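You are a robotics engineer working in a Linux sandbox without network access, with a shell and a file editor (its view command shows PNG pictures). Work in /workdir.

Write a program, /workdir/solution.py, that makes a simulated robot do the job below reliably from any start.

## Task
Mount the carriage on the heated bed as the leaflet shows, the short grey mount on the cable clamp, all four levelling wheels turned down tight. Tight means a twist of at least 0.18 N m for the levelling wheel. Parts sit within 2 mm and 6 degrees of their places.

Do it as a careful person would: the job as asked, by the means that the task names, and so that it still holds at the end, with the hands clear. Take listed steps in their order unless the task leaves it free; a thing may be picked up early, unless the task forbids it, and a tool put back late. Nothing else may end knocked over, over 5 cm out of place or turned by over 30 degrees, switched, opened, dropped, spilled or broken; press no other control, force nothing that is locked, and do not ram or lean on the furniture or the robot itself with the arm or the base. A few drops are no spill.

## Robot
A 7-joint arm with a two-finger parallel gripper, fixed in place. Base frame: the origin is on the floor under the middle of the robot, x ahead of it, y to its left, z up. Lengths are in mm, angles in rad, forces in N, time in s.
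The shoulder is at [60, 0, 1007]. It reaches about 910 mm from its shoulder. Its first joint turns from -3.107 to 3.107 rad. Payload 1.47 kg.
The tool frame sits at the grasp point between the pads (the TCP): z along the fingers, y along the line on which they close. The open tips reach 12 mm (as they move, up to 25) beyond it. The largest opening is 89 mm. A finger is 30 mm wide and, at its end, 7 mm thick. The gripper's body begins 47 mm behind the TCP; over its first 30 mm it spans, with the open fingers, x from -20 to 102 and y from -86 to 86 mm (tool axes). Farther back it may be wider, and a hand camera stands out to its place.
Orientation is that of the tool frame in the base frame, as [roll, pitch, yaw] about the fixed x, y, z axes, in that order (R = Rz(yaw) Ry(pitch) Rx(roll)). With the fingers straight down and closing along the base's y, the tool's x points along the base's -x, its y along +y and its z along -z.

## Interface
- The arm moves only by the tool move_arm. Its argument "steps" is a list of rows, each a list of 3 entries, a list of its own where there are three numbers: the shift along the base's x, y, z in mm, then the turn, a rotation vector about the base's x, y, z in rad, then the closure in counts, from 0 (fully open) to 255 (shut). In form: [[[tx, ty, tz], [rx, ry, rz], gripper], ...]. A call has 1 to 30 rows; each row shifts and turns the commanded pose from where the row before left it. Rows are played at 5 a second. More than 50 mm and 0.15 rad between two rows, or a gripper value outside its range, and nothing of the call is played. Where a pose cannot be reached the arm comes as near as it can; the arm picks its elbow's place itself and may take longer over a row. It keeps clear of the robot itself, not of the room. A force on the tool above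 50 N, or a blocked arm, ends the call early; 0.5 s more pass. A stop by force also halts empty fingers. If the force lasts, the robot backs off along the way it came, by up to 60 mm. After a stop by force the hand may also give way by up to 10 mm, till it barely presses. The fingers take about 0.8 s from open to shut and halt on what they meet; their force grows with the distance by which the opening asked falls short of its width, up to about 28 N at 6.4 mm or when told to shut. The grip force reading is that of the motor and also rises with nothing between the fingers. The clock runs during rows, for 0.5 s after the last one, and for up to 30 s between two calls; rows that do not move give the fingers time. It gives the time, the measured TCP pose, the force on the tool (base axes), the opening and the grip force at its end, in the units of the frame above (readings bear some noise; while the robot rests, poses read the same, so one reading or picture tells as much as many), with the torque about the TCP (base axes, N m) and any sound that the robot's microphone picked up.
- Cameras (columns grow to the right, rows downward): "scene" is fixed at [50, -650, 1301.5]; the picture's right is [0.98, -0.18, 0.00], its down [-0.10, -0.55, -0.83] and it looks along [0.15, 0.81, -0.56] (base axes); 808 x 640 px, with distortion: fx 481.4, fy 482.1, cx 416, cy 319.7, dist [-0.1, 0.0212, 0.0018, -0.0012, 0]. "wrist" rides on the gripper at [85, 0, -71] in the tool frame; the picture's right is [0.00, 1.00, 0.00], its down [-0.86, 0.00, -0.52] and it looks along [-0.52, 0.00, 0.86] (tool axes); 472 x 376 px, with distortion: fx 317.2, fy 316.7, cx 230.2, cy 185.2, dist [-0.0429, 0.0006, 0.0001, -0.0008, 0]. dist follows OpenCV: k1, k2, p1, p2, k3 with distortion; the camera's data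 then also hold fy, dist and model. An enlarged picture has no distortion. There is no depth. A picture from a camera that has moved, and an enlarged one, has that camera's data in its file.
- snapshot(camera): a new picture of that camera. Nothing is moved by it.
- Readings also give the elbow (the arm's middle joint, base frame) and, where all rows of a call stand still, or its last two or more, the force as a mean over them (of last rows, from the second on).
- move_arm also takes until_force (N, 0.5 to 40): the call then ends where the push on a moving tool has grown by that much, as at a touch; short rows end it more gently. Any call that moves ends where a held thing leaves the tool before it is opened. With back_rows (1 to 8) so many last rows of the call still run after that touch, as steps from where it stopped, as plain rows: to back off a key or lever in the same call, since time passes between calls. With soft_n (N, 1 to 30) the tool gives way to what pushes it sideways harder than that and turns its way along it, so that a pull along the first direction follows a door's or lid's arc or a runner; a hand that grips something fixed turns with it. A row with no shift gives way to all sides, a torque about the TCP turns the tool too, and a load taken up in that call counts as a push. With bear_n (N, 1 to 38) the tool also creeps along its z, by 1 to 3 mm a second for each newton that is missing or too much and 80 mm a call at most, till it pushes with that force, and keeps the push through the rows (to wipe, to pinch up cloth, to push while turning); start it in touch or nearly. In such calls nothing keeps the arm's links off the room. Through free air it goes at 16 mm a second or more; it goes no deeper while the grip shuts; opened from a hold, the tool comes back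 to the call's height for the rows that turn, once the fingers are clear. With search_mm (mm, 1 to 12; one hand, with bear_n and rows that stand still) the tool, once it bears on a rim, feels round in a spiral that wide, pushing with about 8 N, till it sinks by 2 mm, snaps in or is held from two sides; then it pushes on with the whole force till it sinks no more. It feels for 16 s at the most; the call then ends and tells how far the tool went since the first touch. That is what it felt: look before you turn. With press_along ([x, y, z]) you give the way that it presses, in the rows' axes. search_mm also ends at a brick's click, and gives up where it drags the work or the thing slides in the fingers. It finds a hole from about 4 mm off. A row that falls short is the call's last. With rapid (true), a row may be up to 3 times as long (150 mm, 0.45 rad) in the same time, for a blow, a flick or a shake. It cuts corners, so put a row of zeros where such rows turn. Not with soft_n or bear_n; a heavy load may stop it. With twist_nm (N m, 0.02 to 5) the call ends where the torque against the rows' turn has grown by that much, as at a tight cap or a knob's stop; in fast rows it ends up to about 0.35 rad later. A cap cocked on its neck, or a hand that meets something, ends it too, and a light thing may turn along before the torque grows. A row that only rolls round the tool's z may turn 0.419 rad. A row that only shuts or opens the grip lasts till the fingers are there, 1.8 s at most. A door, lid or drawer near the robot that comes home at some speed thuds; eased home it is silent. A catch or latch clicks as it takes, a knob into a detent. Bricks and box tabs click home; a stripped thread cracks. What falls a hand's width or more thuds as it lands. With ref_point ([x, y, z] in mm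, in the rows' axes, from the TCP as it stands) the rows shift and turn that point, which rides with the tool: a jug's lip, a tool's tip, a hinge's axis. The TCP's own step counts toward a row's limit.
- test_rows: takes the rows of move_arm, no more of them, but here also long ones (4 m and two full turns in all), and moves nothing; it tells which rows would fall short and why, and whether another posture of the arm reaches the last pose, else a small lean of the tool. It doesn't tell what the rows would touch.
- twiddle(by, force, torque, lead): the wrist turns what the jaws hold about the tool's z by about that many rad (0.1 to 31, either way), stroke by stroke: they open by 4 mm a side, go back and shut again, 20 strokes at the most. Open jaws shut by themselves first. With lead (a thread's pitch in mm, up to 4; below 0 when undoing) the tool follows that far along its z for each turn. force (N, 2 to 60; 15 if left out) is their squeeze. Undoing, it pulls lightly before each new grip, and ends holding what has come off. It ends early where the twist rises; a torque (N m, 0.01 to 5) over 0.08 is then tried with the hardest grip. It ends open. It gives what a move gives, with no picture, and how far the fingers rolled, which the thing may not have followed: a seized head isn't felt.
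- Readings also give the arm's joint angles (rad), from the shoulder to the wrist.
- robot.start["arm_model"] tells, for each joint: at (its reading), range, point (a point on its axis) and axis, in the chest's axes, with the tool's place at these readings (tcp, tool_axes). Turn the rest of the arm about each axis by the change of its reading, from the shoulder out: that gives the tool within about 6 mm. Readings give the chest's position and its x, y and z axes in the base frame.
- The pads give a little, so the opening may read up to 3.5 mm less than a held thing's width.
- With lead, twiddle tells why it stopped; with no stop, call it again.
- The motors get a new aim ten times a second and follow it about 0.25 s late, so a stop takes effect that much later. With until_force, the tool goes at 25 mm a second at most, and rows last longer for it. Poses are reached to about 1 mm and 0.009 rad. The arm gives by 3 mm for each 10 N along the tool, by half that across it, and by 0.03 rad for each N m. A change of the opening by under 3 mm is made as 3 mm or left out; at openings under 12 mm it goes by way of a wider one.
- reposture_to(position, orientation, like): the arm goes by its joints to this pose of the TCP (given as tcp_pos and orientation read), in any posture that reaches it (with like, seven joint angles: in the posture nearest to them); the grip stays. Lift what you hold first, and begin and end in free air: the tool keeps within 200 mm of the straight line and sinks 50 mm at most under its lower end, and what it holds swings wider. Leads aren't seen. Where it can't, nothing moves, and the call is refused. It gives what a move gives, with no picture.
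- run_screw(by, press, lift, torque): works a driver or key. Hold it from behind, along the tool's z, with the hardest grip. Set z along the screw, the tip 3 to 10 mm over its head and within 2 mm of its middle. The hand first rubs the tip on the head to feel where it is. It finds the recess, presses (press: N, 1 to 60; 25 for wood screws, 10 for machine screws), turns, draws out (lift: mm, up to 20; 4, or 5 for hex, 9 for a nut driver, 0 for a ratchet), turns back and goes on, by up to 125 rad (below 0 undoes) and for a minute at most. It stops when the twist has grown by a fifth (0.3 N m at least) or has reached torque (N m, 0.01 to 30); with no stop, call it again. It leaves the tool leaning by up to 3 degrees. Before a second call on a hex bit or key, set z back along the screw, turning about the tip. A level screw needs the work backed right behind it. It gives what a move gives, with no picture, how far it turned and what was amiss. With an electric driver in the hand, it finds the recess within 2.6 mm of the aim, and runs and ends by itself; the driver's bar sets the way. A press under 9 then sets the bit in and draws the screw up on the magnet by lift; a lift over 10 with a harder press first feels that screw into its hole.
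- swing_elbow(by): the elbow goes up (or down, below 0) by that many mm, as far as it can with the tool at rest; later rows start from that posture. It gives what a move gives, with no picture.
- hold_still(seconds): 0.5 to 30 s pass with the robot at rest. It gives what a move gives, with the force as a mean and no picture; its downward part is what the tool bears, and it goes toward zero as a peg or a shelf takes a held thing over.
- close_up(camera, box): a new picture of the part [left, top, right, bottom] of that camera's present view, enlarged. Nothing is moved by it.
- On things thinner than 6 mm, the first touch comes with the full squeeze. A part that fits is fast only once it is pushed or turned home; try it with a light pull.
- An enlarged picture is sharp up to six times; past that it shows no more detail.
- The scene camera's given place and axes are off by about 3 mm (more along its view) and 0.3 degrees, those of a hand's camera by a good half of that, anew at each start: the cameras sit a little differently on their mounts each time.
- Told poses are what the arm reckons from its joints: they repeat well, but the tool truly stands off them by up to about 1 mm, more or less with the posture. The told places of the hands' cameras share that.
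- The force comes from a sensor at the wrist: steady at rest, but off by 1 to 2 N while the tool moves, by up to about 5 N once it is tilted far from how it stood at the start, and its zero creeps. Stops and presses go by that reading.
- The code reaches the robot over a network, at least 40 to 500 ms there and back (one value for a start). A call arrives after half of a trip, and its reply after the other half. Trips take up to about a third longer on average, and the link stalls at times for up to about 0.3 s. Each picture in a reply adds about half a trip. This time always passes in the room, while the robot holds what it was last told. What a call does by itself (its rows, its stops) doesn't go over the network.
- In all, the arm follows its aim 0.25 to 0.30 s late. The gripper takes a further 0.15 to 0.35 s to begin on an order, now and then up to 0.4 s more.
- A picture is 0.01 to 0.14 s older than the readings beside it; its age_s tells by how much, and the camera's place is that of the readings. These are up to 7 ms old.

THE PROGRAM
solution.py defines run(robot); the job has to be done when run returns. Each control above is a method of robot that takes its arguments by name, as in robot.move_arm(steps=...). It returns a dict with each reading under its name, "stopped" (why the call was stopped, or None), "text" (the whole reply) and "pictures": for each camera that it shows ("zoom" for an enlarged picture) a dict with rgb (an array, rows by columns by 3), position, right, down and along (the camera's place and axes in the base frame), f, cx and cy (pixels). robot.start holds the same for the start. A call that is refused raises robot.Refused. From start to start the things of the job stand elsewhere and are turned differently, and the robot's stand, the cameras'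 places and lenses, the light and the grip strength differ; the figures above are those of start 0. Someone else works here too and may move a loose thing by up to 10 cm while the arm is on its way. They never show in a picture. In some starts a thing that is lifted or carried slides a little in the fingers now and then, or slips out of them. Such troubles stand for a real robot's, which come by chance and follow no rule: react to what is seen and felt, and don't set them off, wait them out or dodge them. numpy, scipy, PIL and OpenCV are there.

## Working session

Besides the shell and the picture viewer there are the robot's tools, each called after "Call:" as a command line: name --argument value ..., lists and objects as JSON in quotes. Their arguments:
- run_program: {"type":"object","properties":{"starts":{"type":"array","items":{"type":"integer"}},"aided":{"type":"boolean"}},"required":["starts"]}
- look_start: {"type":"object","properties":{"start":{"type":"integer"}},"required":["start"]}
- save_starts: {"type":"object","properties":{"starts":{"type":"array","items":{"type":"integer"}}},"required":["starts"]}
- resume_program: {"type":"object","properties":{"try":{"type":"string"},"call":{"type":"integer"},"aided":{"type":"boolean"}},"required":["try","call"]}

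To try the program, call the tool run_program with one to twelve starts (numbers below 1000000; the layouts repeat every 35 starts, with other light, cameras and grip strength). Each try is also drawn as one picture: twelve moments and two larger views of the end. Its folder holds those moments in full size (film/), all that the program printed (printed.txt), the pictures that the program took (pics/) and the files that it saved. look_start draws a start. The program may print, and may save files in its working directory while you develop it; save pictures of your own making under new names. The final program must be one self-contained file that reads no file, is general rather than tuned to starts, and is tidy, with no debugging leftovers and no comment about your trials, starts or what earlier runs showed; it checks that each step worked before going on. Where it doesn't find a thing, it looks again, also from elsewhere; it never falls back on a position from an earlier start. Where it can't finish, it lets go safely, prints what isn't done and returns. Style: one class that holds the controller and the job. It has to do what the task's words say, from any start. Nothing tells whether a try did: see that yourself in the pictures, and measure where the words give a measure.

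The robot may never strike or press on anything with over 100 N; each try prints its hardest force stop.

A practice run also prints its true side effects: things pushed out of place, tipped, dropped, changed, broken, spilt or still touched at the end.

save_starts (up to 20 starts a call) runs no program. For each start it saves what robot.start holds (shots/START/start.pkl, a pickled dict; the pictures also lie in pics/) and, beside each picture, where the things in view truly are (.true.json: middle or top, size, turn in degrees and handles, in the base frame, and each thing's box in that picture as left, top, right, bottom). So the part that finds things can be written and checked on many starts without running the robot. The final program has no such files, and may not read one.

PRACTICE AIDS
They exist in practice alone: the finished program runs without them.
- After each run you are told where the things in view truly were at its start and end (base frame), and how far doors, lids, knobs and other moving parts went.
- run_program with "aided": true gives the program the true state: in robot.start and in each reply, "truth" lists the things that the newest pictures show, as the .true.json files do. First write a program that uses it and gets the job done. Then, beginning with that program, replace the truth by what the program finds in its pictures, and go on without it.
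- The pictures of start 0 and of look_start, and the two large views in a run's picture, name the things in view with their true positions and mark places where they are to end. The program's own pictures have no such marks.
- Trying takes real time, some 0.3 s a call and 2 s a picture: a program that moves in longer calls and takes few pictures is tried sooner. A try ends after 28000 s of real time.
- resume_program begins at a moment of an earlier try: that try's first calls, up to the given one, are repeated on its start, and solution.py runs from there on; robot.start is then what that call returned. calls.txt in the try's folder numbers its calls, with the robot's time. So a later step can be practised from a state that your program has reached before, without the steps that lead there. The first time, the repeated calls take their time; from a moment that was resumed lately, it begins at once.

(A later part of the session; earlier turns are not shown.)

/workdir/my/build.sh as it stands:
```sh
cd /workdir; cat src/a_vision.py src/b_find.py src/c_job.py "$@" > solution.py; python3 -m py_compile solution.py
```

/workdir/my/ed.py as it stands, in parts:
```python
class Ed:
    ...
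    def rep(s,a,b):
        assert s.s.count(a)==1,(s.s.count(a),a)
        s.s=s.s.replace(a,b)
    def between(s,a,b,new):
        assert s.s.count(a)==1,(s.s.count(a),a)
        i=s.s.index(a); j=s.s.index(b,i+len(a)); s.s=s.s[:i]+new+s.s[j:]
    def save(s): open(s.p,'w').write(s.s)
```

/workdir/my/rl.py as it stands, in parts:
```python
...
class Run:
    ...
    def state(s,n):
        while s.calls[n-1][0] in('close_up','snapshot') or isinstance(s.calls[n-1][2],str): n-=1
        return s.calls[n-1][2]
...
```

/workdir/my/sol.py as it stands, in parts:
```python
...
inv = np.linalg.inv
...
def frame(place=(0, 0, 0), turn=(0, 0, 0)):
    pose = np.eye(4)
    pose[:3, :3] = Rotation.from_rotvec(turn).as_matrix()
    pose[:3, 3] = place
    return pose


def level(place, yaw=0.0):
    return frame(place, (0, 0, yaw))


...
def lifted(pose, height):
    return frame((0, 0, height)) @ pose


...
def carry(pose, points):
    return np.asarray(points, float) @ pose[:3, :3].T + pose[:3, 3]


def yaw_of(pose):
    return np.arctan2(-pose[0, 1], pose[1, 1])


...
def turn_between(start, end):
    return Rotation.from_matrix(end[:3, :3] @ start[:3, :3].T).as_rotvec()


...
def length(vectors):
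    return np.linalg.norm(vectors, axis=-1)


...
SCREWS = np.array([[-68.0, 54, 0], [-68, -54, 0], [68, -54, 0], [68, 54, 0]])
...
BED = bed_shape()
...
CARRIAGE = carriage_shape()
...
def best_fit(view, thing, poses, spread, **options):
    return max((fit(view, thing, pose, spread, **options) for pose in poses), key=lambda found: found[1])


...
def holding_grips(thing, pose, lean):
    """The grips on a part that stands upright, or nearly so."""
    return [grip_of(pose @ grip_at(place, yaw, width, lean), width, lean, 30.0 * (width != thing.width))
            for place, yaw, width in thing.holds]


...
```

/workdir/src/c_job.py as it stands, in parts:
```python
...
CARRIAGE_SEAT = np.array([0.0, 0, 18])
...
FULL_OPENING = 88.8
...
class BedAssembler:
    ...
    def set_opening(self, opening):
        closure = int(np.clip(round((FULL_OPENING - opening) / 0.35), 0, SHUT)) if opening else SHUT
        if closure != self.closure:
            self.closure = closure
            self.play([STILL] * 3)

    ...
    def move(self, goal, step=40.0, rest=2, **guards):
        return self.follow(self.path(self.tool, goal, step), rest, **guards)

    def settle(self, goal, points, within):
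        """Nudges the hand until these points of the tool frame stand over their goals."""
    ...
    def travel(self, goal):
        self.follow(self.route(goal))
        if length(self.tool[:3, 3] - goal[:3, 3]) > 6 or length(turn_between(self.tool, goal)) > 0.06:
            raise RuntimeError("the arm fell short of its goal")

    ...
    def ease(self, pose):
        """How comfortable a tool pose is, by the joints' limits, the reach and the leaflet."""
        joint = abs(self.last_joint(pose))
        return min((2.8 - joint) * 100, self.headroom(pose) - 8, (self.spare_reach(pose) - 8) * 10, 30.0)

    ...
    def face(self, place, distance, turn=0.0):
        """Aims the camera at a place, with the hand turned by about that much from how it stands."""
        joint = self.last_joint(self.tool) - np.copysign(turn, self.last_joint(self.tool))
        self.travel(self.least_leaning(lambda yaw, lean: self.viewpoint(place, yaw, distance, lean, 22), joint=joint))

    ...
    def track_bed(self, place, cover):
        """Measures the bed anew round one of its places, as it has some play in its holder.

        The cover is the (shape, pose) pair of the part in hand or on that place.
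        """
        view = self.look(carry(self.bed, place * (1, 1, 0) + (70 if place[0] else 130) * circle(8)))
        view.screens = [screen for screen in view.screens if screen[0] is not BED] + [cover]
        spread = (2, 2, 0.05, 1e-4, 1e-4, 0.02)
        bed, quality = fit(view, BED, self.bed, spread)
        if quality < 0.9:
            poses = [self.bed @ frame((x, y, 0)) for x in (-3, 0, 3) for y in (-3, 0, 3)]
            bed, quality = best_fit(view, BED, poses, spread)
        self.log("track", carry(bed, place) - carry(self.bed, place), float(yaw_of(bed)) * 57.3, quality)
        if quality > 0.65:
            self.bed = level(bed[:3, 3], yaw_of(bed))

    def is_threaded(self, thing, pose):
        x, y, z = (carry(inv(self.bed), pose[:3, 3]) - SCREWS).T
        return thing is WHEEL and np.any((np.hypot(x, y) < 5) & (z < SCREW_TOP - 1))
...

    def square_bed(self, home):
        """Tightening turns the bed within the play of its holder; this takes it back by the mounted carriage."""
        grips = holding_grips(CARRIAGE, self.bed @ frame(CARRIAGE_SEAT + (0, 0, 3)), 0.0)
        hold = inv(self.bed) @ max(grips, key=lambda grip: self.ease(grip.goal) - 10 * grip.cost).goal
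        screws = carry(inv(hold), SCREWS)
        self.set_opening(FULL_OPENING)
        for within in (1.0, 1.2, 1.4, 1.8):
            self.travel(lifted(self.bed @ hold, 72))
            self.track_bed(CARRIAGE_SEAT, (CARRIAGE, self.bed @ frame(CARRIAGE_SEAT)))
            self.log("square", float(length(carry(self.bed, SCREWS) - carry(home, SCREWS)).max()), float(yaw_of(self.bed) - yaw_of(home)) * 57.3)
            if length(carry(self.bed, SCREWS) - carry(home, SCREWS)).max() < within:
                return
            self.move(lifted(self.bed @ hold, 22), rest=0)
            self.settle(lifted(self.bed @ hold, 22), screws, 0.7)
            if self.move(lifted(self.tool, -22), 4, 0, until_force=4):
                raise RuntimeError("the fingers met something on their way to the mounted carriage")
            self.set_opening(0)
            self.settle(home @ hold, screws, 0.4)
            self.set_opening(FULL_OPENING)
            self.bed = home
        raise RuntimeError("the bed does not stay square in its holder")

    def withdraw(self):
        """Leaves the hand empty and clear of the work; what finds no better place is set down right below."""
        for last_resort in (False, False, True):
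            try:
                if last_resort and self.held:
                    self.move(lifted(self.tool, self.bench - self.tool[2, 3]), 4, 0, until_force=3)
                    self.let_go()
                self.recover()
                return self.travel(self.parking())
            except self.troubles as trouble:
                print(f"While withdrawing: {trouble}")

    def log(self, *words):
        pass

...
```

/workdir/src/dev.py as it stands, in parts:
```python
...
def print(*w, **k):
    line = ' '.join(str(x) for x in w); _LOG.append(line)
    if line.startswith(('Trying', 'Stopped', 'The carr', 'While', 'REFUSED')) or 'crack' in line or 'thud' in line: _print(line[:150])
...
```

```bash
cd /workdir; grep -n -E "CARRIAGE =|CARRIAGE\b.*holds|SCREWS =|BOARD" -A3 src/a_vision.py | head -60; grep -h -E "again .* (6|7|8)[0-9]\.?[0-9]* cost" runs/032*/log.txt | head -14; tail -12 runs/032_start65/log.txt
```

```text
161:SCREWS = np.array([[-68.0, 54, 0], [-68, -54, 0], [68, -54, 0], [68, 54, 0]])
162-SCREW_TOP = 29.0
163-PITCH = 0.8
164-BENCH_BELOW_BED = 14.0
--
166:BOARD = 97.5
167-CABLE_MARK = np.array([[-76.0, 43, 0], [-76, 65, 0], [-21, 65, 0], [-21, 43, 0]])
168-LEAFLET_WIDTH, LEAFLET_HEIGHT, LEAFLET_LEAN = 420.0, 270.0, 0.42
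169-
--
174:    solids = [plate, box((-BOARD, BOARD), (-BOARD, BOARD), (-BENCH_BELOW_BED, -4), "wood")]
175-    for side in (-1, 1):
176-        across = sorted((83.5 * side, 94.5 * side))
177-        solids += [box((-25, 25), across, (-4, 2), "grey"), box(across, (-25, 25), (-4, 2), "grey")]
--
244:CARRIAGE = carriage_shape()
245-WHEEL = wheel_shape()
246-
247-
 310.0 #204 again [-0.19  0.01 -0.09] 0.77 headroom 127.47 lean 0.0 82.0 cost 0.0 room 20.0 20.0
 280.7 #192 again [-0.24  0.13 -0.17] 0.81 headroom 194.55 lean 0.0 82.0 cost 0.0 room 20.0 20.0
 402.0 #237 again [-0.17 -0.24 -0.19] 0.8 headroom 166.38 lean 0.0 82.0 cost 0.0 room 20.0 20.0
 252.3 #178 again [-0.24 -0.04  0.06] 0.81 headroom 106.23 lean 0.0 82.0 cost 0.0 room 20.0 20.0
 280.6 #188 again [ 0.48  0.23 -0.4 ] 0.81 headroom 222.01 lean 0.0 82.0 cost 0.0 room 20.0 20.0
 291.2 #182 again [ 0.07  0.44 -0.23] 0.78 headroom 197.19 lean 0.0 82.0 cost 0.0 room 20.0 20.0
 285.2 #176 again [-0.05 -0.05 -0.2 ] 0.82 headroom 199.18 lean 0.0 82.0 cost 0.0 room 20.0 20.0
 265.9 #174 again [-0.08 -0.51 -0.35] 0.82 headroom 104.01 lean 0.0 82.0 cost 0.0 room 20.0 20.0
 234.5 #172 again [ 0.17 -0.22 -0.27] 0.79 headroom 98.99 lean 0.0 82.0 cost 0.0 room 20.0 20.0
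 283.5 #162 again [ 0.11 -0.28 -0.18] 0.8 headroom 165.67 lean 0.0 82.0 cost 0.0 room 20.0 20.0
 259.2 #170 again [-0.73  0.12 -0.18] 0.79 headroom 134.21 lean 0.0 82.0 cost 0.0 room 20.0 20.0
 240.9 #169 again [-0.08 -0.42 -0.28] 0.81 headroom 127.7 lean 0.0 82.0 cost 0.0 room 20.0 20.0
1128.7 #565 wheel [0.11 0.19 0.82] 0.0 0.87 [ 0.14  0.7   0.53  1.63 -0.42  0.93 -2.19]
   # 568 move_arm ['stopped in row 13: the torque grew by the amount asked; the commanded pose is now the measured one']
1148.8 #576 not yet tight [0.14 0.2  0.21 0.12 0.17 0.2  0.11 0.21]
1155.0 #579 wheel [-0.14 -0.49  0.19] 0.0 0.86 [ 0.16  0.7   0.51  1.63 -0.41  0.92 -2.19]
1202.5 #609 TIGHT [ 0.14  0.2   0.21  0.12  0.17  0.2   0.11  0.21  0.04  0.22  0.29  0.19  0.1   0.17  0.27  0.22  0.11  0.07  0.3   0.23  0.18  0.05  0.17  0.24  0.13 -0.03  0.23  0.22  0.1   0.05  0.18  0.26  0.19  0.13  0.22  0.31]
1206.0 #612 track [ 0.51  0.03 -0.  ] -47.33 0.99
1206.0 #613 height levelling wheel [0.47 0.77 1.36] [ 0.   -0.    0.31] 0.91 1.0
The carriage is mounted and all four wheels are tight.
1212.1 #616 track [-0.49  0.01 -0.01] -47.32 0.77
1212.1 #616 square 3.7 -2.18
1237.0 #631 track [ 0.49  0.57 -0.  ] -45.06 0.76
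1237.0 #631 square 0.85 0.08
```

```bash
cd /workdir; grep -n "def carriage_shape" -A20 src/a_vision.py
```

```text
202:def carriage_shape():
203-    solids = [box((-44, 44), (-44, 44), (0, 3), "grey"), box((-6, 6), (-17, 17), (3, 21), "black")]
204-    for side in (-1, 1):
205-        solids += [box((-78, 78), sorted((44 * side, 64 * side)), (0, 3), "grey"),
206-                   box(sorted((17 * side, 41 * side)), (-24, 24), (3, 23), "blue")]
207-    lines = lines_of(solids[2:]) + loop(rim(solids[0], 1))
208-    for x, y, _ in SCREWS:
209-        lines += ring(x, y, 3, 3.2)
210-    holds = [((0, 0, 6), np.pi / 2, 82.0), ((-27, 0, 6), 0, 48.0), ((27, 0, 6), 0, 48.0)]
211-    return part("carriage", solids, lines, "blue", holds, rests=[(0, 0, 0)], holes=SCREWS, spacing=3.0)
212-
213-
214-def wheel_shape():
215-    solids = [can(0, 0, 17.2, (3.4, 12.6), "red"), can(0, 0, 7, (0, 3.4), "red")]
216-    teeth = circle(80) * np.tile([18.9, 18.9, 17.3, 17.3], 20)[:, None]
217-    lines = loop(teeth * 0.985 + (0, 0, 12.8)) + loop(teeth * 0.99 + (0, 0, 3.6))
218-    lines += ring(0, 0, 0.2, 7) + ring(0, 0, 3.4, 7)
219-    lines += 3 * (ring(0, 0, 13, 3.3) + ring(0, 0, 0, 3.0))  # the bore counts thrice: it tells which side is up
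220-    return part("levelling wheel", solids, lines, "red", [((0, 0, 3), 0, 38.0)], phases=np.arange(4) * np.pi / 40,
221-                rests=[(0, lean, 0) for lean in (0, np.pi / 2, np.pi)])
222-
```

```bash
cd /workdir/my; cat > e40.py <<'E'
from ed import Ed
e=Ed('c_job.py')
e.rep('''        """Measures the bed anew round one of its places, as it has some play in its holder.

        The cover''','''        """Measures the bed anew round one of its places, as it has some play in its holder; tells whether it could.

        The cover''')
e.rep('''            bed, quality = best_fit(view, BED, poses, spread)
''','''            other, merit = best_fit(view, BED, poses, spread)
            if merit > quality + 0.1:
                bed, quality = other, merit
''')
e.rep('''            self.bed = level(bed[:3, 3], yaw_of(bed))

    def is_thr''','''            self.bed = level(bed[:3, 3], yaw_of(bed))
        return quality > 0.65

    def is_thr''')
e.between('    def square_bed(self, home):','    def withdraw','''    def square_bed(self, home):
        """Tightening turns the bed within the play of its holder; a squeeze on the mounted carriage turns it back."""
        grips = holding_grips(CARRIAGE, home @ frame(CARRIAGE_SEAT + (0, 0, 3)), 0.0)
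        above = lifted(max(grips, key=lambda grip: self.ease(grip.goal) - 10 * grip.cost).goal, 22)
        self.set_opening(FULL_OPENING)
        for _ in range(3):
            self.travel(above)
            self.settle(above, carry(inv(above) @ home, SCREWS), 0.7)
            if self.move(lifted(self.tool, -22), 4, 0, until_force=4):
                raise RuntimeError("the fingers met something on their way to the mounted carriage")
            self.set_opening(0)
            self.log("squeezed", self.state["opening"], self.state["force"], self.state["ft_torque"])
            self.set_opening(FULL_OPENING)
            self.bed = home
            self.face(carry(home, SCREWS[0]), 190)
            seen = self.track_bed(SCREWS[0], (CARRIAGE, home @ frame(CARRIAGE_SEAT)))
            self.log("square", float(length(carry(self.bed, SCREWS) - carry(home, SCREWS)).max()), float(yaw_of(self.bed) - yaw_of(home)) * 57.3)
            if seen and length(turn_between(home, self.bed)) < 0.012:
                return
        raise RuntimeError("the bed does not stay square in its holder")

''')
e.save()
E
python3 e40.py; cd ..; sh my/build.sh src/dev.py; grep -n "install\|square_bed" runs/032_start66/log.txt | head -3; grep -n "The carriage is mounted" -B2 runs/032_start66/log.txt
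```

```text
173-1004.3 #574 track [-0.77 -0.   -0.  ] -47.37 0.99
174-1004.3 #575 height levelling wheel [0.03 0.31 1.04] [0.   0.   0.16] 0.92 1.0
175:The carriage is mounted and all four wheels are tight.
```

Call:
run_program --starts '[66,61,68,69]'

```text
start 66: the program ran to its end; ended at 1022 s after 590 calls; force stops 0; side effects: none; picture: runs/033_start66/film.png
truly, at the start (base frame, mm): cable clamp middle [487.0, 52.0, 746.0], turned 66.0 degrees; short bed mount middle [667.0, 287.0, 747.0], turned 72.0 degrees; tall bed mount middle [569.0, 364.0, 749.0], turned -16.0 degrees; tall bed mount middle [431.0, 509.0, 749.0], turned -114.0 degrees; bed carriage middle [588.0, 159.0, 751.0], turned 81.0 degrees; levelling wheel middle [487.0, 640.0, 746.0], turned -52.0 degrees; levelling wheel middle [384.0, 452.0, 746.0], turned -6.0 degrees; levelling wheel middle [355.0, 190.0, 746.0], turned 23.0 degrees; levelling wheel middle [215.0, 392.0, 746.0], turned 79.0 degrees; heated bed middle [445.0, 304.0, 766.0], turned -45.0 degrees; leaflet middle [720.0, 478.0, 873.0], turned -54.0 degrees
truly, at the end (base frame, mm): cable clamp middle [451.0, 377.0, 760.0], turned -47.0 degrees; tall bed mount middle [453.0, 217.0, 763.0], turned -34.0 degrees; tall bed mount middle [531.0, 291.0, 763.0], turned -137.0 degrees; bed carriage middle [446.0, 304.0, 783.0], turned 133.0 degrees; levelling wheel middle [360.0, 316.0, 781.0], turned 35.0 degrees; levelling wheel middle [531.0, 292.0, 781.0], turned -8.0 degrees; levelling wheel middle [438.0, 391.0, 781.0], turned -158.0 degrees; levelling wheel middle [453.0, 218.0, 781.0], turned -11.0 degrees; heated bed middle [446.0, 304.0, 766.0], turned -46.0 degrees; leaflet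 middle [720.0, 478.0, 873.0], turned -54.0 degrees
The carriage is mounted and all four wheels are tight.
Stopped: the bed does not stay square in its holder. Still to do: square the bed.

start 61: the program ran to its end; ended at 1010 s after 573 calls; force stops 0; side effects: none; picture: runs/033_start61/film.png
truly, at the start (base frame, mm): cable clamp middle [633.0, -150.0, 746.0], turned 51.0 degrees; short bed mount middle [607.0, 189.0, 747.0], turned 127.0 degrees; tall bed mount middle [312.0, -97.0, 749.0], turned -79.0 degrees; tall bed mount middle [330.0, -25.0, 749.0], turned -151.0 degrees; tall bed mount middle [411.0, 98.0, 749.0], turned 7.0 degrees; bed carriage middle [421.0, -296.0, 751.0], turned -15.0 degrees; levelling wheel middle [542.0, 159.0, 746.0], turned -66.0 degrees; levelling wheel middle [433.0, 150.0, 746.0], turned -141.0 degrees; levelling wheel middle [346.0, 124.0, 746.0], turned -96.0 degrees; levelling wheel middle [595.0, 61.0, 746.0], turned 58.0 degrees; heated bed middle [480.0, -100.0, 766.0], turned -90.0 degrees; stepper driver middle [444.0, 437.0, 757.0], turned -90.0 degrees; memory stick middle [496.0, 435.0, 763.0], turned -90.0 degrees
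truly, at the end (base frame, mm): cable clamp middle [535.0, -52.0, 760.0], turned -92.0 degrees; tall bed mount middle [425.0, -167.0, 763.0], turned -171.0 degrees; bed carriage middle [480.0, -100.0, 783.0], turned 88.0 degrees; levelling wheel middle [427.0, -30.0, 781.0], turned -108.0 degrees; levelling wheel middle [424.0, -166.0, 781.0], turned 146.0 degrees; levelling wheel middle [535.0, -33.0, 781.0], turned -91.0 degrees; levelling wheel middle [532.0, -169.0, 781.0], turned 30.0 degrees; heated bed middle [480.0, -100.0, 766.0], turned -91.0 degrees; leaflet middle [806.0, -14.0, 873.0], turned -97.0 degrees
The carriage is mounted and all four wheels are tight.
Stopped: the bed does not stay square in its holder. Still to do: square the bed.

start 68: the program ran to its end; ended at 1065 s after 589 calls; force stops 0; side effects: none; picture: runs/033_start68/film.png
truly, at the start (base frame, mm): cable clamp middle [306.0, 504.0, 746.0], turned 63.0 degrees; short bed mount middle [317.0, 424.0, 747.0], turned 113.0 degrees; tall bed mount middle [298.0, 359.0, 749.0], turned -155.0 degrees; tall bed mount middle [433.0, 630.0, 749.0], turned -137.0 degrees; tall bed mount middle [222.0, 390.0, 749.0], turned 77.0 degrees; bed carriage middle [607.0, 165.0, 751.0], turned -20.0 degrees; levelling wheel middle [488.0, 558.0, 746.0], turned -94.0 degrees; levelling wheel middle [397.0, 504.0, 746.0], turned 135.0 degrees; levelling wheel middle [380.0, 302.0, 746.0], turned 27.0 degrees; levelling wheel middle [244.0, 457.0, 746.0], turned -34.0 degrees; heated bed middle [516.0, 375.0, 766.0], turned -45.0 degrees
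truly, at the end (base frame, mm): cable clamp middle [522.0, 448.0, 760.0], turned -47.0 degrees; short bed mount middle [509.0, 461.0, 764.0], turned 99.0 degrees; tall bed mount middle [430.0, 387.0, 763.0], turned -166.0 degrees; bed carriage middle [516.0, 376.0, 783.0], turned -47.0 degrees; levelling wheel middle [430.0, 387.0, 781.0], turned -90.0 degrees; levelling wheel middle [602.0, 362.0, 781.0], turned 127.0 degrees; levelling wheel middle [523.0, 288.0, 781.0], turned -52.0 degrees; levelling wheel middle [509.0, 461.0, 781.0], turned -12.0 degrees; heated bed middle [516.0, 375.0, 766.0], turned -47.0 degrees
The carriage is mounted and all four wheels are tight.
Stopped: the bed does not stay square in its holder. Still to do: square the bed.

start 69: the program ran to its end; ended at 1205 s after 621 calls; force stops 0; side effects: none; picture: runs/033_start69/film.png
truly, at the start (base frame, mm): cable clamp middle [712.0, 227.0, 746.0], turned 34.0 degrees; short bed mount middle [387.0, 339.0, 747.0], turned -129.0 degrees; tall bed mount middle [440.0, 336.0, 749.0], turned -1.0 degrees; tall bed mount middle [415.0, 383.0, 749.0], turned -116.0 degrees; tall bed mount middle [412.0, 524.0, 749.0], turned 159.0 degrees; bed carriage middle [837.0, 326.0, 751.0], turned -44.0 degrees; levelling wheel middle [349.0, 422.0, 746.0], turned 68.0 degrees; levelling wheel middle [583.0, 149.0, 746.0], turned -48.0 degrees; levelling wheel middle [474.0, 232.0, 746.0], turned 29.0 degrees; levelling wheel middle [490.0, 573.0, 746.0], turned 163.0 degrees
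truly, at the end (base frame, mm): cable clamp middle [592.0, 447.0, 760.0], turned -47.0 degrees; tall bed mount middle [672.0, 362.0, 763.0], turned -5.0 degrees; tall bed mount middle [594.0, 288.0, 763.0], turned -131.0 degrees; tall bed mount middle [501.0, 387.0, 763.0], turned 141.0 degrees; bed carriage middle [587.0, 375.0, 783.0], turned -47.0 degrees; levelling wheel middle [673.0, 362.0, 781.0], turned 93.0 degrees; levelling wheel middle [579.0, 461.0, 781.0], turned 10.0 degrees; levelling wheel middle [501.0, 387.0, 781.0], turned 89.0 degrees; levelling wheel middle [594.0, 288.0, 781.0], turned 144.0 degrees; heated bed middle [587.0, 375.0, 766.0], turned -47.0 degrees
The carriage is mounted and all four wheels are tight.
Stopped: the bed does not stay square in its holder. Still to do: square the bed.
```

```bash
cd /workdir; for d in runs/033*; do echo $d; sed -n '/The carriage is mounted/,$p' $d/log.txt; done; python3 - <<'P'
import pickle,numpy as np
np.set_printoptions(precision=2,suppress=True,linewidth=200)
for run,a in (('032_start66',578),('032_start65',616),('032_start63',547)):
    st,calls=pickle.load(open(f'/workdir/runs/{run}/calls.pkl','rb'))
    print(run)
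    for i,(n,kw,r) in enumerate(calls[a:a+16],a+1):
        if n=='move_arm': print(i,len(kw['steps']),kw['steps'][0][2],r['tcp_pos'],np.degrees(r['orientation'][2]).round(2),r['force'],r['ft_torque'],r['opening'])
P
```

```text
runs/033_start61
The carriage is mounted and all four wheels are tight.
 976.2 #551 squeezed 83.2 [-0.6, 0.5, 3.0] [-0.04, -0.01, -0.19]
 980.1 #554 track [ 2.54 -1.84 -0.  ] -91.94 0.98
 980.1 #554 square 3.26 -2.02
 991.1 #561 squeezed 82.8 [-0.7, 0.2, 0.7] [-0.25, -0.09, -0.32]
 994.8 #564 track [ 1.6  -1.39  0.  ] -91.4 0.99
 994.8 #564 square 2.35 -1.47
1000.9 #567 squeezed 82.8 [-0.5, 1.2, 1.3] [0.29, 0.05, -0.1]
1004.7 #570 track [ 1.21 -0.86  0.  ] -91.13 0.99
1004.7 #570 square 2.18 -1.21
Stopped: the bed does not stay square in its holder. Still to do: square the bed.runs/033_start66
The carriage is mounted and all four wheels are tight.
 993.4 #570 squeezed 82.9 [0.1, -0.8, 0.6] [0.25, 0.22, -0.14]
 997.0 #573 track [ 2.29 -0.22  0.  ] -47.09 0.99
 997.0 #573 square 3.72 -1.97
1004.7 #578 squeezed 82.9 [-2.5, 0.7, 0.8] [0.01, -0.07, -0.14]
1008.3 #581 track [ 2.4  -0.12  0.  ] -46.86 0.99
1008.3 #581 square 3.05 -1.74
1014.1 #584 squeezed 82.9 [-0.6, -0.4, 0.0] [-0.08, -0.28, -0.23]
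1017.5 #587 track [1.92 0.18 0.  ] -46.57 0.99
1017.5 #587 square 2.45 -1.45
Stopped: the bed does not stay square in its holder. Still to do: square the bed.runs/033_start68
The carriage is mounted and all four wheels are tight.
1034.3 #570 squeezed 83.2 [-1.4, 2.4, 1.8] [0.01, 0.1, -0.11]
1038.2 #573 track [ 3.11  0.47 -0.  ] -46.88 0.99
1038.2 #573 square 3.29 -2.06
1044.2 #576 squeezed 83.2 [-1.1, 2.7, 1.7] [-0.02, -0.07, -0.06]
1048.0 #579 track [2.88 0.31 0.  ] -46.82 0.99
1048.0 #579 square 3.17 -2.0
1055.7 #583 squeezed 83.2 [-2.4, 1.2, 0.6] [0.0, 0.06, -0.14]
1059.5 #586 track [2.58 0.41 0.  ] -46.77 0.99
1059.5 #586 square 3.3 -1.95
Stopped: the bed does not stay square in its holder. Still to do: square the bed.runs/033_start69
The carriage is mounted and all four wheels are tight.
1172.0 #602 squeezed 83.2 [-1.5, -0.5, 3.2] [0.06, 0.13, -0.16]
1175.8 #605 track [3.06 0.09 0.  ] -47.13 0.98
1175.8 #605 square 3.38 -2.08
1182.4 #608 squeezed 83.2 [-0.1, 2.1, 1.6] [0.01, -0.25, -0.1]
1186.4 #611 track [2.81 0.13 0.  ] -47.01 0.98
1186.4 #611 square 3.15 -1.96
1194.2 #615 squeezed 83.2 [-0.6, 0.7, 0.0] [-0.13, -0.51, -0.23]
1198.4 #618 track [ 2.31 -0.07  0.  ] -46.78 0.98
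1198.4 #618 square 3.02 -1.74
Stopped: the bed does not stay square in its holder. Still to do: square the bed.032_start66
579 2 0 [444.6, 303.9, 818.4] 43.03 [-0.4, -0.6, 0.3] [0.09, -0.05, 0.01] 88.8
580 2 0 [444.7, 303.9, 818.8] 43.03 [-0.5, -0.6, 0.2] [0.09, -0.05, 0.01] 88.8
581 6 0 [445.3, 303.6, 796.0] 43.03 [-0.3, -0.7, 0.2] [0.09, -0.02, 0.01] 88.8
582 3 255 [445.1, 304.7, 796.9] 42.91 [-1.0, -1.0, 2.4] [0.29, 0.15, 0.23] 82.0
583 2 255 [444.9, 304.4, 796.9] 43.6 [-0.8, 1.3, 2.4] [-0.28, -0.43, -0.29] 82.0
584 2 255 [444.6, 304.3, 796.9] 44.4 [0.4, 1.7, 2.4] [0.06, 0.01, -0.2] 82.0
585 2 255 [444.5, 304.0, 796.8] 44.52 [-2.1, 0.5, 3.9] [-0.04, -0.19, -0.3] 82.0
586 2 255 [444.6, 303.9, 796.7] 44.52 [-1.2, 0.9, 3.7] [0.13, 0.29, -0.21] 82.0
587 2 255 [444.6, 303.9, 796.7] 44.52 [-1.3, 0.5, 3.7] [0.25, 0.36, -0.22] 82.0
588 2 255 [444.6, 303.8, 796.7] 44.63 [-1.6, -0.3, 4.2] [0.1, 0.15, -0.37] 82.0
589 3 0 [444.7, 303.7, 796.8] 44.69 [-0.2, -0.6, 0.3] [0.09, -0.01, 0.01] 88.8
590 4 0 [444.7, 304.1, 867.0] 45.21 [-0.2, -0.7, 0.1] [0.1, 0.0, 0.01] 88.8
592 2 0 [447.5, 305.7, 818.8] 44.52 [-0.4, -0.5, 0.2] [0.07, -0.04, 0.01] 88.8
593 6 0 [447.5, 305.5, 796.2] 44.52 [-0.3, -0.4, 0.1] [0.05, -0.03, 0.01] 88.8
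594 3 255 [447.2, 306.0, 796.7] 44.52 [0.0, -1.1, 1.1] [0.33, 0.49, 0.13] 82.0
032_start65
617 2 0 [480.1, 340.5, 818.9] 42.91 [-0.2, 0.2, 0.2] [-0.02, -0.02, 0.0] 88.8
618 2 0 [480.7, 339.9, 817.8] 42.91 [-0.3, 0.0, 0.1] [0.0, -0.03, 0.0] 88.8
619 2 0 [480.6, 340.1, 818.9] 42.91 [-0.2, 0.0, 0.1] [0.0, -0.01, 0.0] 88.8
620 2 0 [480.4, 338.8, 819.2] 42.91 [-0.2, 0.0, 0.1] [0.01, -0.03, 0.0] 88.8
621 2 0 [480.7, 339.9, 817.9] 42.91 [-0.2, 0.0, 0.1] [0.01, -0.03, 0.0] 88.8
622 6 0 [480.0, 339.6, 796.0] 42.91 [-0.2, 0.0, 0.5] [0.0, -0.03, 0.0] 88.8
623 3 255 [480.2, 339.4, 796.0] 42.8 [-0.9, 0.2, 1.5] [-0.08, 0.07, 0.25] 82.1
624 2 255 [480.1, 339.2, 796.0] 43.6 [0.3, -0.3, 0.0] [0.25, 0.19, -0.08] 82.1
625 2 255 [480.2, 339.2, 796.1] 44.92 [0.0, 0.0, -2.0] [-0.23, -0.18, -0.02] 82.1
626 2 255 [481.1, 339.8, 796.0] 44.98 [-0.2, 0.0, -4.1] [0.0, -0.05, 0.0] 82.1
627 2 255 [481.1, 340.0, 796.0] 44.92 [-1.5, -0.6, -1.5] [-0.18, -0.16, 0.04] 82.1
628 2 255 [480.9, 339.9, 796.4] 44.92 [-0.1, 0.1, -4.8] [-0.01, 0.0, 0.0] 82.1
629 3 0 [481.1, 339.8, 794.9] 44.92 [0.0, 0.1, 0.1] [-0.01, 0.0, 0.0] 88.8
630 5 0 [480.8, 338.9, 871.9] 44.92 [-0.1, 0.1, 0.4] [-0.01, -0.03, 0.0] 88.8
632 4 0 [480.8, 338.9, 871.9] 44.92 [-0.1, 0.1, 0.0] [-0.01, -0.01, 0.0] 88.8
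032_start63
548 2 0 [517.4, 233.2, 819.7] 42.97 [-0.2, -0.3, -0.1] [0.04, -0.04, 0.0] 88.8
549 6 0 [516.8, 232.7, 796.7] 43.09 [-0.3, 0.2, -0.2] [-0.02, -0.05, 0.0] 88.8
550 3 255 [516.9, 232.7, 797.2] 43.09 [0.1, -0.8, 1.7] [0.37, 0.67, 0.1] 82.0
551 2 255 [517.2, 232.4, 797.2] 44.0 [-1.5, 0.0, -0.3] [0.11, -0.25, 0.04] 82.0
552 2 255 [517.0, 232.5, 797.1] 44.58 [-1.3, -1.2, 1.9] [0.28, 0.63, 0.05] 82.0
553 2 255 [517.7, 232.6, 796.9] 44.98 [-0.6, -1.1, 1.5] [0.36, 0.62, 0.08] 82.0
554 3 0 [517.7, 232.7, 796.9] 45.09 [-0.1, -0.3, -0.2] [0.03, -0.03, 0.0] 88.8
555 4 0 [517.7, 232.3, 869.7] 45.09 [-0.3, 0.2, -0.1] [-0.04, -0.05, 0.0] 88.8
557 4 0 [517.6, 232.3, 869.6] 45.09 [-0.3, -0.1, -0.2] [0.01, -0.06, 0.0] 88.8
558 3 0 [517.6, 232.3, 869.6] 45.09 [-0.6, 0.0, 0.0] [0.0, -0.1, 0.0] 88.8
559 6 0 [416.6, 181.5, 954.9] 43.43 [-0.3, 0.0, -0.3] [0.0, -0.06, 0.0] 88.8
```

```bash
cd /workdir/my; cat > e41.py <<'E'
from ed import Ed
e=Ed('c_job.py')
e.between('    def square_bed(self, home):','    def withdraw','''    def square_bed(self, home):
        """Tightening turns the bed within the play of its holder; this turns it back by the mounted carriage."""
        grips = holding_grips(CARRIAGE, home @ frame(CARRIAGE_SEAT + (0, 0, 3)), 0.0)
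        hold = max(grips, key=lambda grip: self.ease(grip.goal) - 10 * grip.cost).goal
        screws = carry(inv(hold) @ home, SCREWS)
        self.set_opening(FULL_OPENING)
        for within in (0.007, 0.009, 0.012, 0.015):
            self.face(carry(home, SCREWS[0]), 190)
            seen = self.track_bed(SCREWS[0], (CARRIAGE, self.bed @ frame(CARRIAGE_SEAT)))
            self.log("square", float(length(carry(self.bed, SCREWS) - carry(home, SCREWS)).max()), float(yaw_of(self.bed) - yaw_of(home)) * 57.3)
            if seen and length(turn_between(home, self.bed)) < within:
                return
            above = lifted(level(home[:3, 3], yaw_of(self.bed)) @ inv(home) @ hold, 22)
            self.travel(above)
            self.settle(above, screws, 0.7)
            if self.move(lifted(self.tool, -22), 4, 0, until_force=4):
                raise RuntimeError("the fingers met something on their way to the mounted carriage")
            self.set_opening(0)
            self.settle(hold, screws, 0.5)
            self.log("turned", self.state["opening"], self.state["force"], self.state["ft_torque"])
            self.set_opening(FULL_OPENING)
            self.bed = home
        raise RuntimeError("the bed does not stay square in its holder")

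''')
e.save()
E
python3 e41.py; cd ..; sh my/build.sh src/dev.py; grep -n "def level" -A4 src/a_vision.py
```

```text
26:def level(place, yaw=0.0):
27-    return frame(place, (0, 0, yaw))
28-
29-
30-def hand(place, yaw):
```

Call:
run_program --starts '[66,61,68,69,70,71]'

```text
start 66: the program ran to its end; ended at 1022 s after 587 calls; force stops 0; side effects: none; picture: runs/034_start66/film.png
truly, at the start (base frame, mm): cable clamp middle [487.0, 52.0, 746.0], turned 66.0 degrees; short bed mount middle [667.0, 287.0, 747.0], turned 72.0 degrees; tall bed mount middle [569.0, 364.0, 749.0], turned -16.0 degrees; tall bed mount middle [431.0, 509.0, 749.0], turned -114.0 degrees; bed carriage middle [588.0, 159.0, 751.0], turned 81.0 degrees; levelling wheel middle [487.0, 640.0, 746.0], turned -52.0 degrees; levelling wheel middle [384.0, 452.0, 746.0], turned -6.0 degrees; levelling wheel middle [355.0, 190.0, 746.0], turned 23.0 degrees; levelling wheel middle [215.0, 392.0, 746.0], turned 79.0 degrees; heated bed middle [445.0, 304.0, 766.0], turned -45.0 degrees; leaflet middle [720.0, 478.0, 873.0], turned -54.0 degrees
truly, at the end (base frame, mm): cable clamp middle [449.0, 377.0, 760.0], turned -46.0 degrees; tall bed mount middle [532.0, 294.0, 763.0], turned -27.0 degrees; tall bed mount middle [456.0, 217.0, 763.0], turned -24.0 degrees; tall bed mount middle [360.0, 314.0, 763.0], turned -118.0 degrees; bed carriage middle [446.0, 304.0, 783.0], turned 135.0 degrees; levelling wheel middle [436.0, 390.0, 781.0], turned 6.0 degrees; levelling wheel middle [532.0, 294.0, 781.0], turned -39.0 degrees; levelling wheel middle [360.0, 314.0, 781.0], turned 70.0 degrees; levelling wheel middle [456.0, 218.0, 781.0], turned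 28.0 degrees; heated bed middle [446.0, 304.0, 766.0], turned -45.0 degrees; leaflet middle [720.0, 478.0, 873.0], turned -54.0 degrees
The carriage is mounted and all four wheels are tight.

start 61: the program ran to its end; ended at 1029 s after 585 calls; force stops 0; side effects: none; picture: runs/034_start61/film.png
truly, at the start (base frame, mm): cable clamp middle [633.0, -150.0, 746.0], turned 51.0 degrees; short bed mount middle [607.0, 189.0, 747.0], turned 127.0 degrees; tall bed mount middle [312.0, -97.0, 749.0], turned -79.0 degrees; tall bed mount middle [330.0, -25.0, 749.0], turned -151.0 degrees; tall bed mount middle [411.0, 98.0, 749.0], turned 7.0 degrees; bed carriage middle [421.0, -296.0, 751.0], turned -15.0 degrees; levelling wheel middle [542.0, 159.0, 746.0], turned -66.0 degrees; levelling wheel middle [433.0, 150.0, 746.0], turned -141.0 degrees; levelling wheel middle [346.0, 124.0, 746.0], turned -96.0 degrees; levelling wheel middle [595.0, 61.0, 746.0], turned 58.0 degrees; heated bed middle [480.0, -100.0, 766.0], turned -90.0 degrees; stepper driver middle [444.0, 437.0, 757.0], turned -90.0 degrees; memory stick middle [496.0, 435.0, 763.0], turned -90.0 degrees
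truly, at the end (base frame, mm): cable clamp middle [533.0, -50.0, 760.0], turned -90.0 degrees; tall bed mount middle [532.0, -168.0, 763.0], turned -74.0 degrees; tall bed mount middle [425.0, -168.0, 763.0], turned -172.0 degrees; bed carriage middle [480.0, -100.0, 783.0], turned 90.0 degrees; levelling wheel middle [534.0, -31.0, 781.0], turned -60.0 degrees; levelling wheel middle [425.0, -167.0, 781.0], turned 132.0 degrees; levelling wheel middle [426.0, -31.0, 781.0], turned -92.0 degrees; levelling wheel middle [533.0, -167.0, 781.0], turned 54.0 degrees; heated bed middle [479.0, -99.0, 766.0], turned -90.0 degrees; leaflet middle [806.0, -14.0, 873.0], turned -97.0 degrees
The carriage is mounted and all four wheels are tight.

start 68: the program ran to its end; ended at 1098 s after 587 calls; force stops 0; side effects: none; picture: runs/034_start68/film.png
truly, at the start (base frame, mm): cable clamp middle [306.0, 504.0, 746.0], turned 63.0 degrees; short bed mount middle [317.0, 424.0, 747.0], turned 113.0 degrees; tall bed mount middle [298.0, 359.0, 749.0], turned -155.0 degrees; tall bed mount middle [433.0, 630.0, 749.0], turned -137.0 degrees; tall bed mount middle [222.0, 390.0, 749.0], turned 77.0 degrees; bed carriage middle [607.0, 165.0, 751.0], turned -20.0 degrees; levelling wheel middle [488.0, 558.0, 746.0], turned -94.0 degrees; levelling wheel middle [397.0, 504.0, 746.0], turned 135.0 degrees; levelling wheel middle [380.0, 302.0, 746.0], turned 27.0 degrees; levelling wheel middle [244.0, 457.0, 746.0], turned -34.0 degrees; heated bed middle [516.0, 375.0, 766.0], turned -45.0 degrees
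truly, at the end (base frame, mm): cable clamp middle [520.0, 447.0, 760.0], turned -45.0 degrees; short bed mount middle [507.0, 460.0, 764.0], turned 105.0 degrees; tall bed mount middle [430.0, 384.0, 763.0], turned -111.0 degrees; bed carriage middle [516.0, 374.0, 783.0], turned 134.0 degrees; levelling wheel middle [430.0, 384.0, 781.0], turned -108.0 degrees; levelling wheel middle [603.0, 364.0, 781.0], turned 143.0 degrees; levelling wheel middle [507.0, 460.0, 781.0], turned 73.0 degrees; levelling wheel middle [526.0, 288.0, 781.0], turned -99.0 degrees; heated bed middle [516.0, 374.0, 766.0], turned -45.0 degrees
Trying again: the tall mount is no longer where it was
The carriage is mounted and all four wheels are tight.

start 69: the program ran to its end; ended at 1162 s after 605 calls; force stops 0; side effects: none; picture: runs/034_start69/film.png
truly, at the start (base frame, mm): cable clamp middle [712.0, 227.0, 746.0], turned 34.0 degrees; short bed mount middle [387.0, 339.0, 747.0], turned -129.0 degrees; tall bed mount middle [440.0, 336.0, 749.0], turned -1.0 degrees; tall bed mount middle [415.0, 383.0, 749.0], turned -116.0 degrees; tall bed mount middle [412.0, 524.0, 749.0], turned 159.0 degrees; bed carriage middle [837.0, 326.0, 751.0], turned -44.0 degrees; levelling wheel middle [349.0, 422.0, 746.0], turned 68.0 degrees; levelling wheel middle [583.0, 149.0, 746.0], turned -48.0 degrees; levelling wheel middle [474.0, 232.0, 746.0], turned 29.0 degrees; levelling wheel middle [490.0, 573.0, 746.0], turned 163.0 degrees
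truly, at the end (base frame, mm): cable clamp middle [590.0, 447.0, 760.0], turned -45.0 degrees; tall bed mount middle [674.0, 364.0, 763.0], turned 88.0 degrees; tall bed mount middle [501.0, 383.0, 763.0], turned -119.0 degrees; tall bed mount middle [598.0, 287.0, 763.0], turned 132.0 degrees; bed carriage middle [587.0, 374.0, 783.0], turned -45.0 degrees; levelling wheel middle [673.0, 364.0, 781.0], turned -22.0 degrees; levelling wheel middle [577.0, 460.0, 781.0], turned 9.0 degrees; levelling wheel middle [501.0, 383.0, 781.0], turned 116.0 degrees; levelling wheel middle [597.0, 287.0, 781.0], turned 147.0 degrees; heated bed middle [587.0, 374.0, 766.0], turned -45.0 degrees
The carriage is mounted and all four wheels are tight.

start 70: the program ran to its end; ended at 1116 s after 568 calls; force stops 0; side effects: none; picture: runs/034_start70/film.png
truly, at the start (base frame, mm): cable clamp middle [548.0, 9.0, 746.0], turned 180.0 degrees; short bed mount middle [439.0, 259.0, 747.0], turned 131.0 degrees; tall bed mount middle [353.0, 275.0, 749.0], turned 141.0 degrees; tall bed mount middle [502.0, 66.0, 749.0], turned -23.0 degrees; tall bed mount middle [427.0, 136.0, 749.0], turned 39.0 degrees; bed carriage middle [677.0, -20.0, 751.0], turned -134.0 degrees; levelling wheel middle [532.0, 417.0, 746.0], turned 62.0 degrees; levelling wheel middle [452.0, 369.0, 746.0], turned 150.0 degrees; levelling wheel middle [399.0, 227.0, 746.0], turned 135.0 degrees; levelling wheel middle [566.0, 496.0, 746.0], turned 126.0 degrees; stepper driver middle [182.0, 588.0, 757.0], turned -45.0 degrees; stepper driver middle [158.0, 612.0, 757.0], turned -45.0 degrees; memory stick middle [220.0, 623.0, 763.0], turned -45.0 degrees; stepper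 driver middle [134.0, 636.0, 757.0], turned -45.0 degrees; relay middle [194.0, 649.0, 760.0], turned -45.0 degrees; stepper driver middle [110.0, 660.0, 757.0], turned -45.0 degrees
truly, at the end (base frame, mm): cable clamp middle [591.0, 306.0, 760.0], turned -45.0 degrees; tall bed mount middle [501.0, 243.0, 763.0], turned 124.0 degrees; bed carriage middle [587.0, 233.0, 783.0], turned 135.0 degrees; levelling wheel middle [501.0, 242.0, 781.0], turned 95.0 degrees; levelling wheel middle [598.0, 146.0, 781.0], turned 66.0 degrees; levelling wheel middle [674.0, 223.0, 781.0], turned 116.0 degrees; levelling wheel middle [578.0, 319.0, 781.0], turned 59.0 degrees; heated bed middle [588.0, 233.0, 766.0], turned -45.0 degrees
The carriage is mounted and all four wheels are tight.

start 71: the program ran to its end; ended at 1237 s after 656 calls; force stops 0; side effects: none; picture: runs/034_start71/film.png
truly, at the start (base frame, mm): cable clamp middle [447.0, 283.0, 746.0], turned -7.0 degrees; short bed mount middle [506.0, 309.0, 747.0], turned -79.0 degrees; tall bed mount middle [482.0, 238.0, 749.0], turned 104.0 degrees; tall bed mount middle [560.0, 586.0, 749.0], turned 52.0 degrees; tall bed mount middle [311.0, 388.0, 749.0], turned -14.0 degrees; bed carriage middle [741.0, 83.0, 751.0], turned -150.0 degrees; levelling wheel middle [570.0, 465.0, 746.0], turned -148.0 degrees; levelling wheel middle [582.0, 156.0, 746.0], turned 137.0 degrees; levelling wheel middle [491.0, 385.0, 746.0], turned 150.0 degrees; levelling wheel middle [624.0, 503.0, 746.0], turned -106.0 degrees
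truly, at the end (base frame, mm): cable clamp middle [660.0, 377.0, 760.0], turned -45.0 degrees; short bed mount middle [647.0, 390.0, 764.0], turned -111.0 degrees; tall bed mount middle [570.0, 314.0, 763.0], turned -41.0 degrees; bed carriage middle [656.0, 303.0, 783.0], turned 135.0 degrees; levelling wheel middle [570.0, 314.0, 781.0], turned 178.0 degrees; levelling wheel middle [646.0, 390.0, 781.0], turned -174.0 degrees; levelling wheel middle [742.0, 294.0, 781.0], turned 16.0 degrees; levelling wheel middle [666.0, 218.0, 781.0], turned -97.0 degrees; heated bed middle [656.0, 304.0, 766.0], turned -45.0 degrees
The carriage is mounted and all four wheels are tight.
```

```bash
cd /workdir; for d in runs/034*; do echo; echo $d; sed -n '/The carriage is mounted/,$p' $d/log.txt; done
```

```text
runs/034_start61
The carriage is mounted and all four wheels are tight.
1007.6 #572 track [ 0.34 -0.4   0.  ] -92.09 0.99
1007.6 #572 square 3.58 -2.2
1019.6 #579 turned 82.0 [-1.7, 0.8, 3.8] [0.62, -0.09, 0.3]
1023.4 #582 track [-0.5   0.24  0.  ] -90.04 0.99
1023.4 #582 square 1.0 -0.15
runs/034_start66
The carriage is mounted and all four wheels are tight.
 995.9 #571 track [-0.34 -0.88  0.  ] -47.2 0.97
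 995.9 #571 square 3.79 -2.09
1011.5 #581 turned 82.0 [-0.4, -0.9, -4.6] [0.28, 0.01, 0.03]
1016.6 #584 track [ 0.5  -0.97  0.  ] -45.18 0.99
1016.6 #584 square 1.15 -0.06
runs/034_start68
The carriage is mounted and all four wheels are tight.
1073.5 #572 track [ 0.22 -0.08  0.  ] -46.94 0.99
1073.5 #572 square 3.32 -2.11
1087.8 #581 turned 82.0 [1.6, -0.8, 3.3] [-0.14, 0.02, -0.04]
1091.6 #584 track [ 0.31 -0.82  0.  ] -44.95 0.98
1091.6 #584 square 1.03 -0.12
runs/034_start69
The carriage is mounted and all four wheels are tight.
1138.7 #593 track [-0.31 -0.32  0.  ] -47.26 0.97
1138.7 #593 square 3.63 -2.24
1149.9 #599 turned 82.0 [-1.7, 0.4, 3.9] [-0.15, 0.17, -0.1]
1155.5 #602 track [-0.19 -1.31  0.  ] -44.89 0.98
1155.5 #602 square 1.48 0.13
runs/034_start70
The carriage is mounted and all four wheels are tight.
1088.5 #553 track [-0.18 -0.12 -0.  ] -47.14 0.98
1088.5 #553 square 3.37 -2.15
1105.6 #562 turned 82.1 [-1.1, 2.8, 0.3] [-0.19, -0.43, 0.0]
1109.8 #565 track [ 0.75 -0.25 -0.  ] -44.92 0.99
1109.8 #565 square 0.98 0.07
runs/034_start71
The carriage is mounted and all four wheels are tight.
1216.9 #644 track [-0.03 -0.19  0.  ] -46.59 0.99
1216.9 #644 square 3.03 -1.67
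1227.0 #650 turned 82.1 [3.6, -0.4, -0.6] [0.12, 0.02, -0.23]
1230.7 #653 track [-1.36 -0.11  0.  ] -44.86 0.95
1230.7 #653 square 1.37 0.05
```

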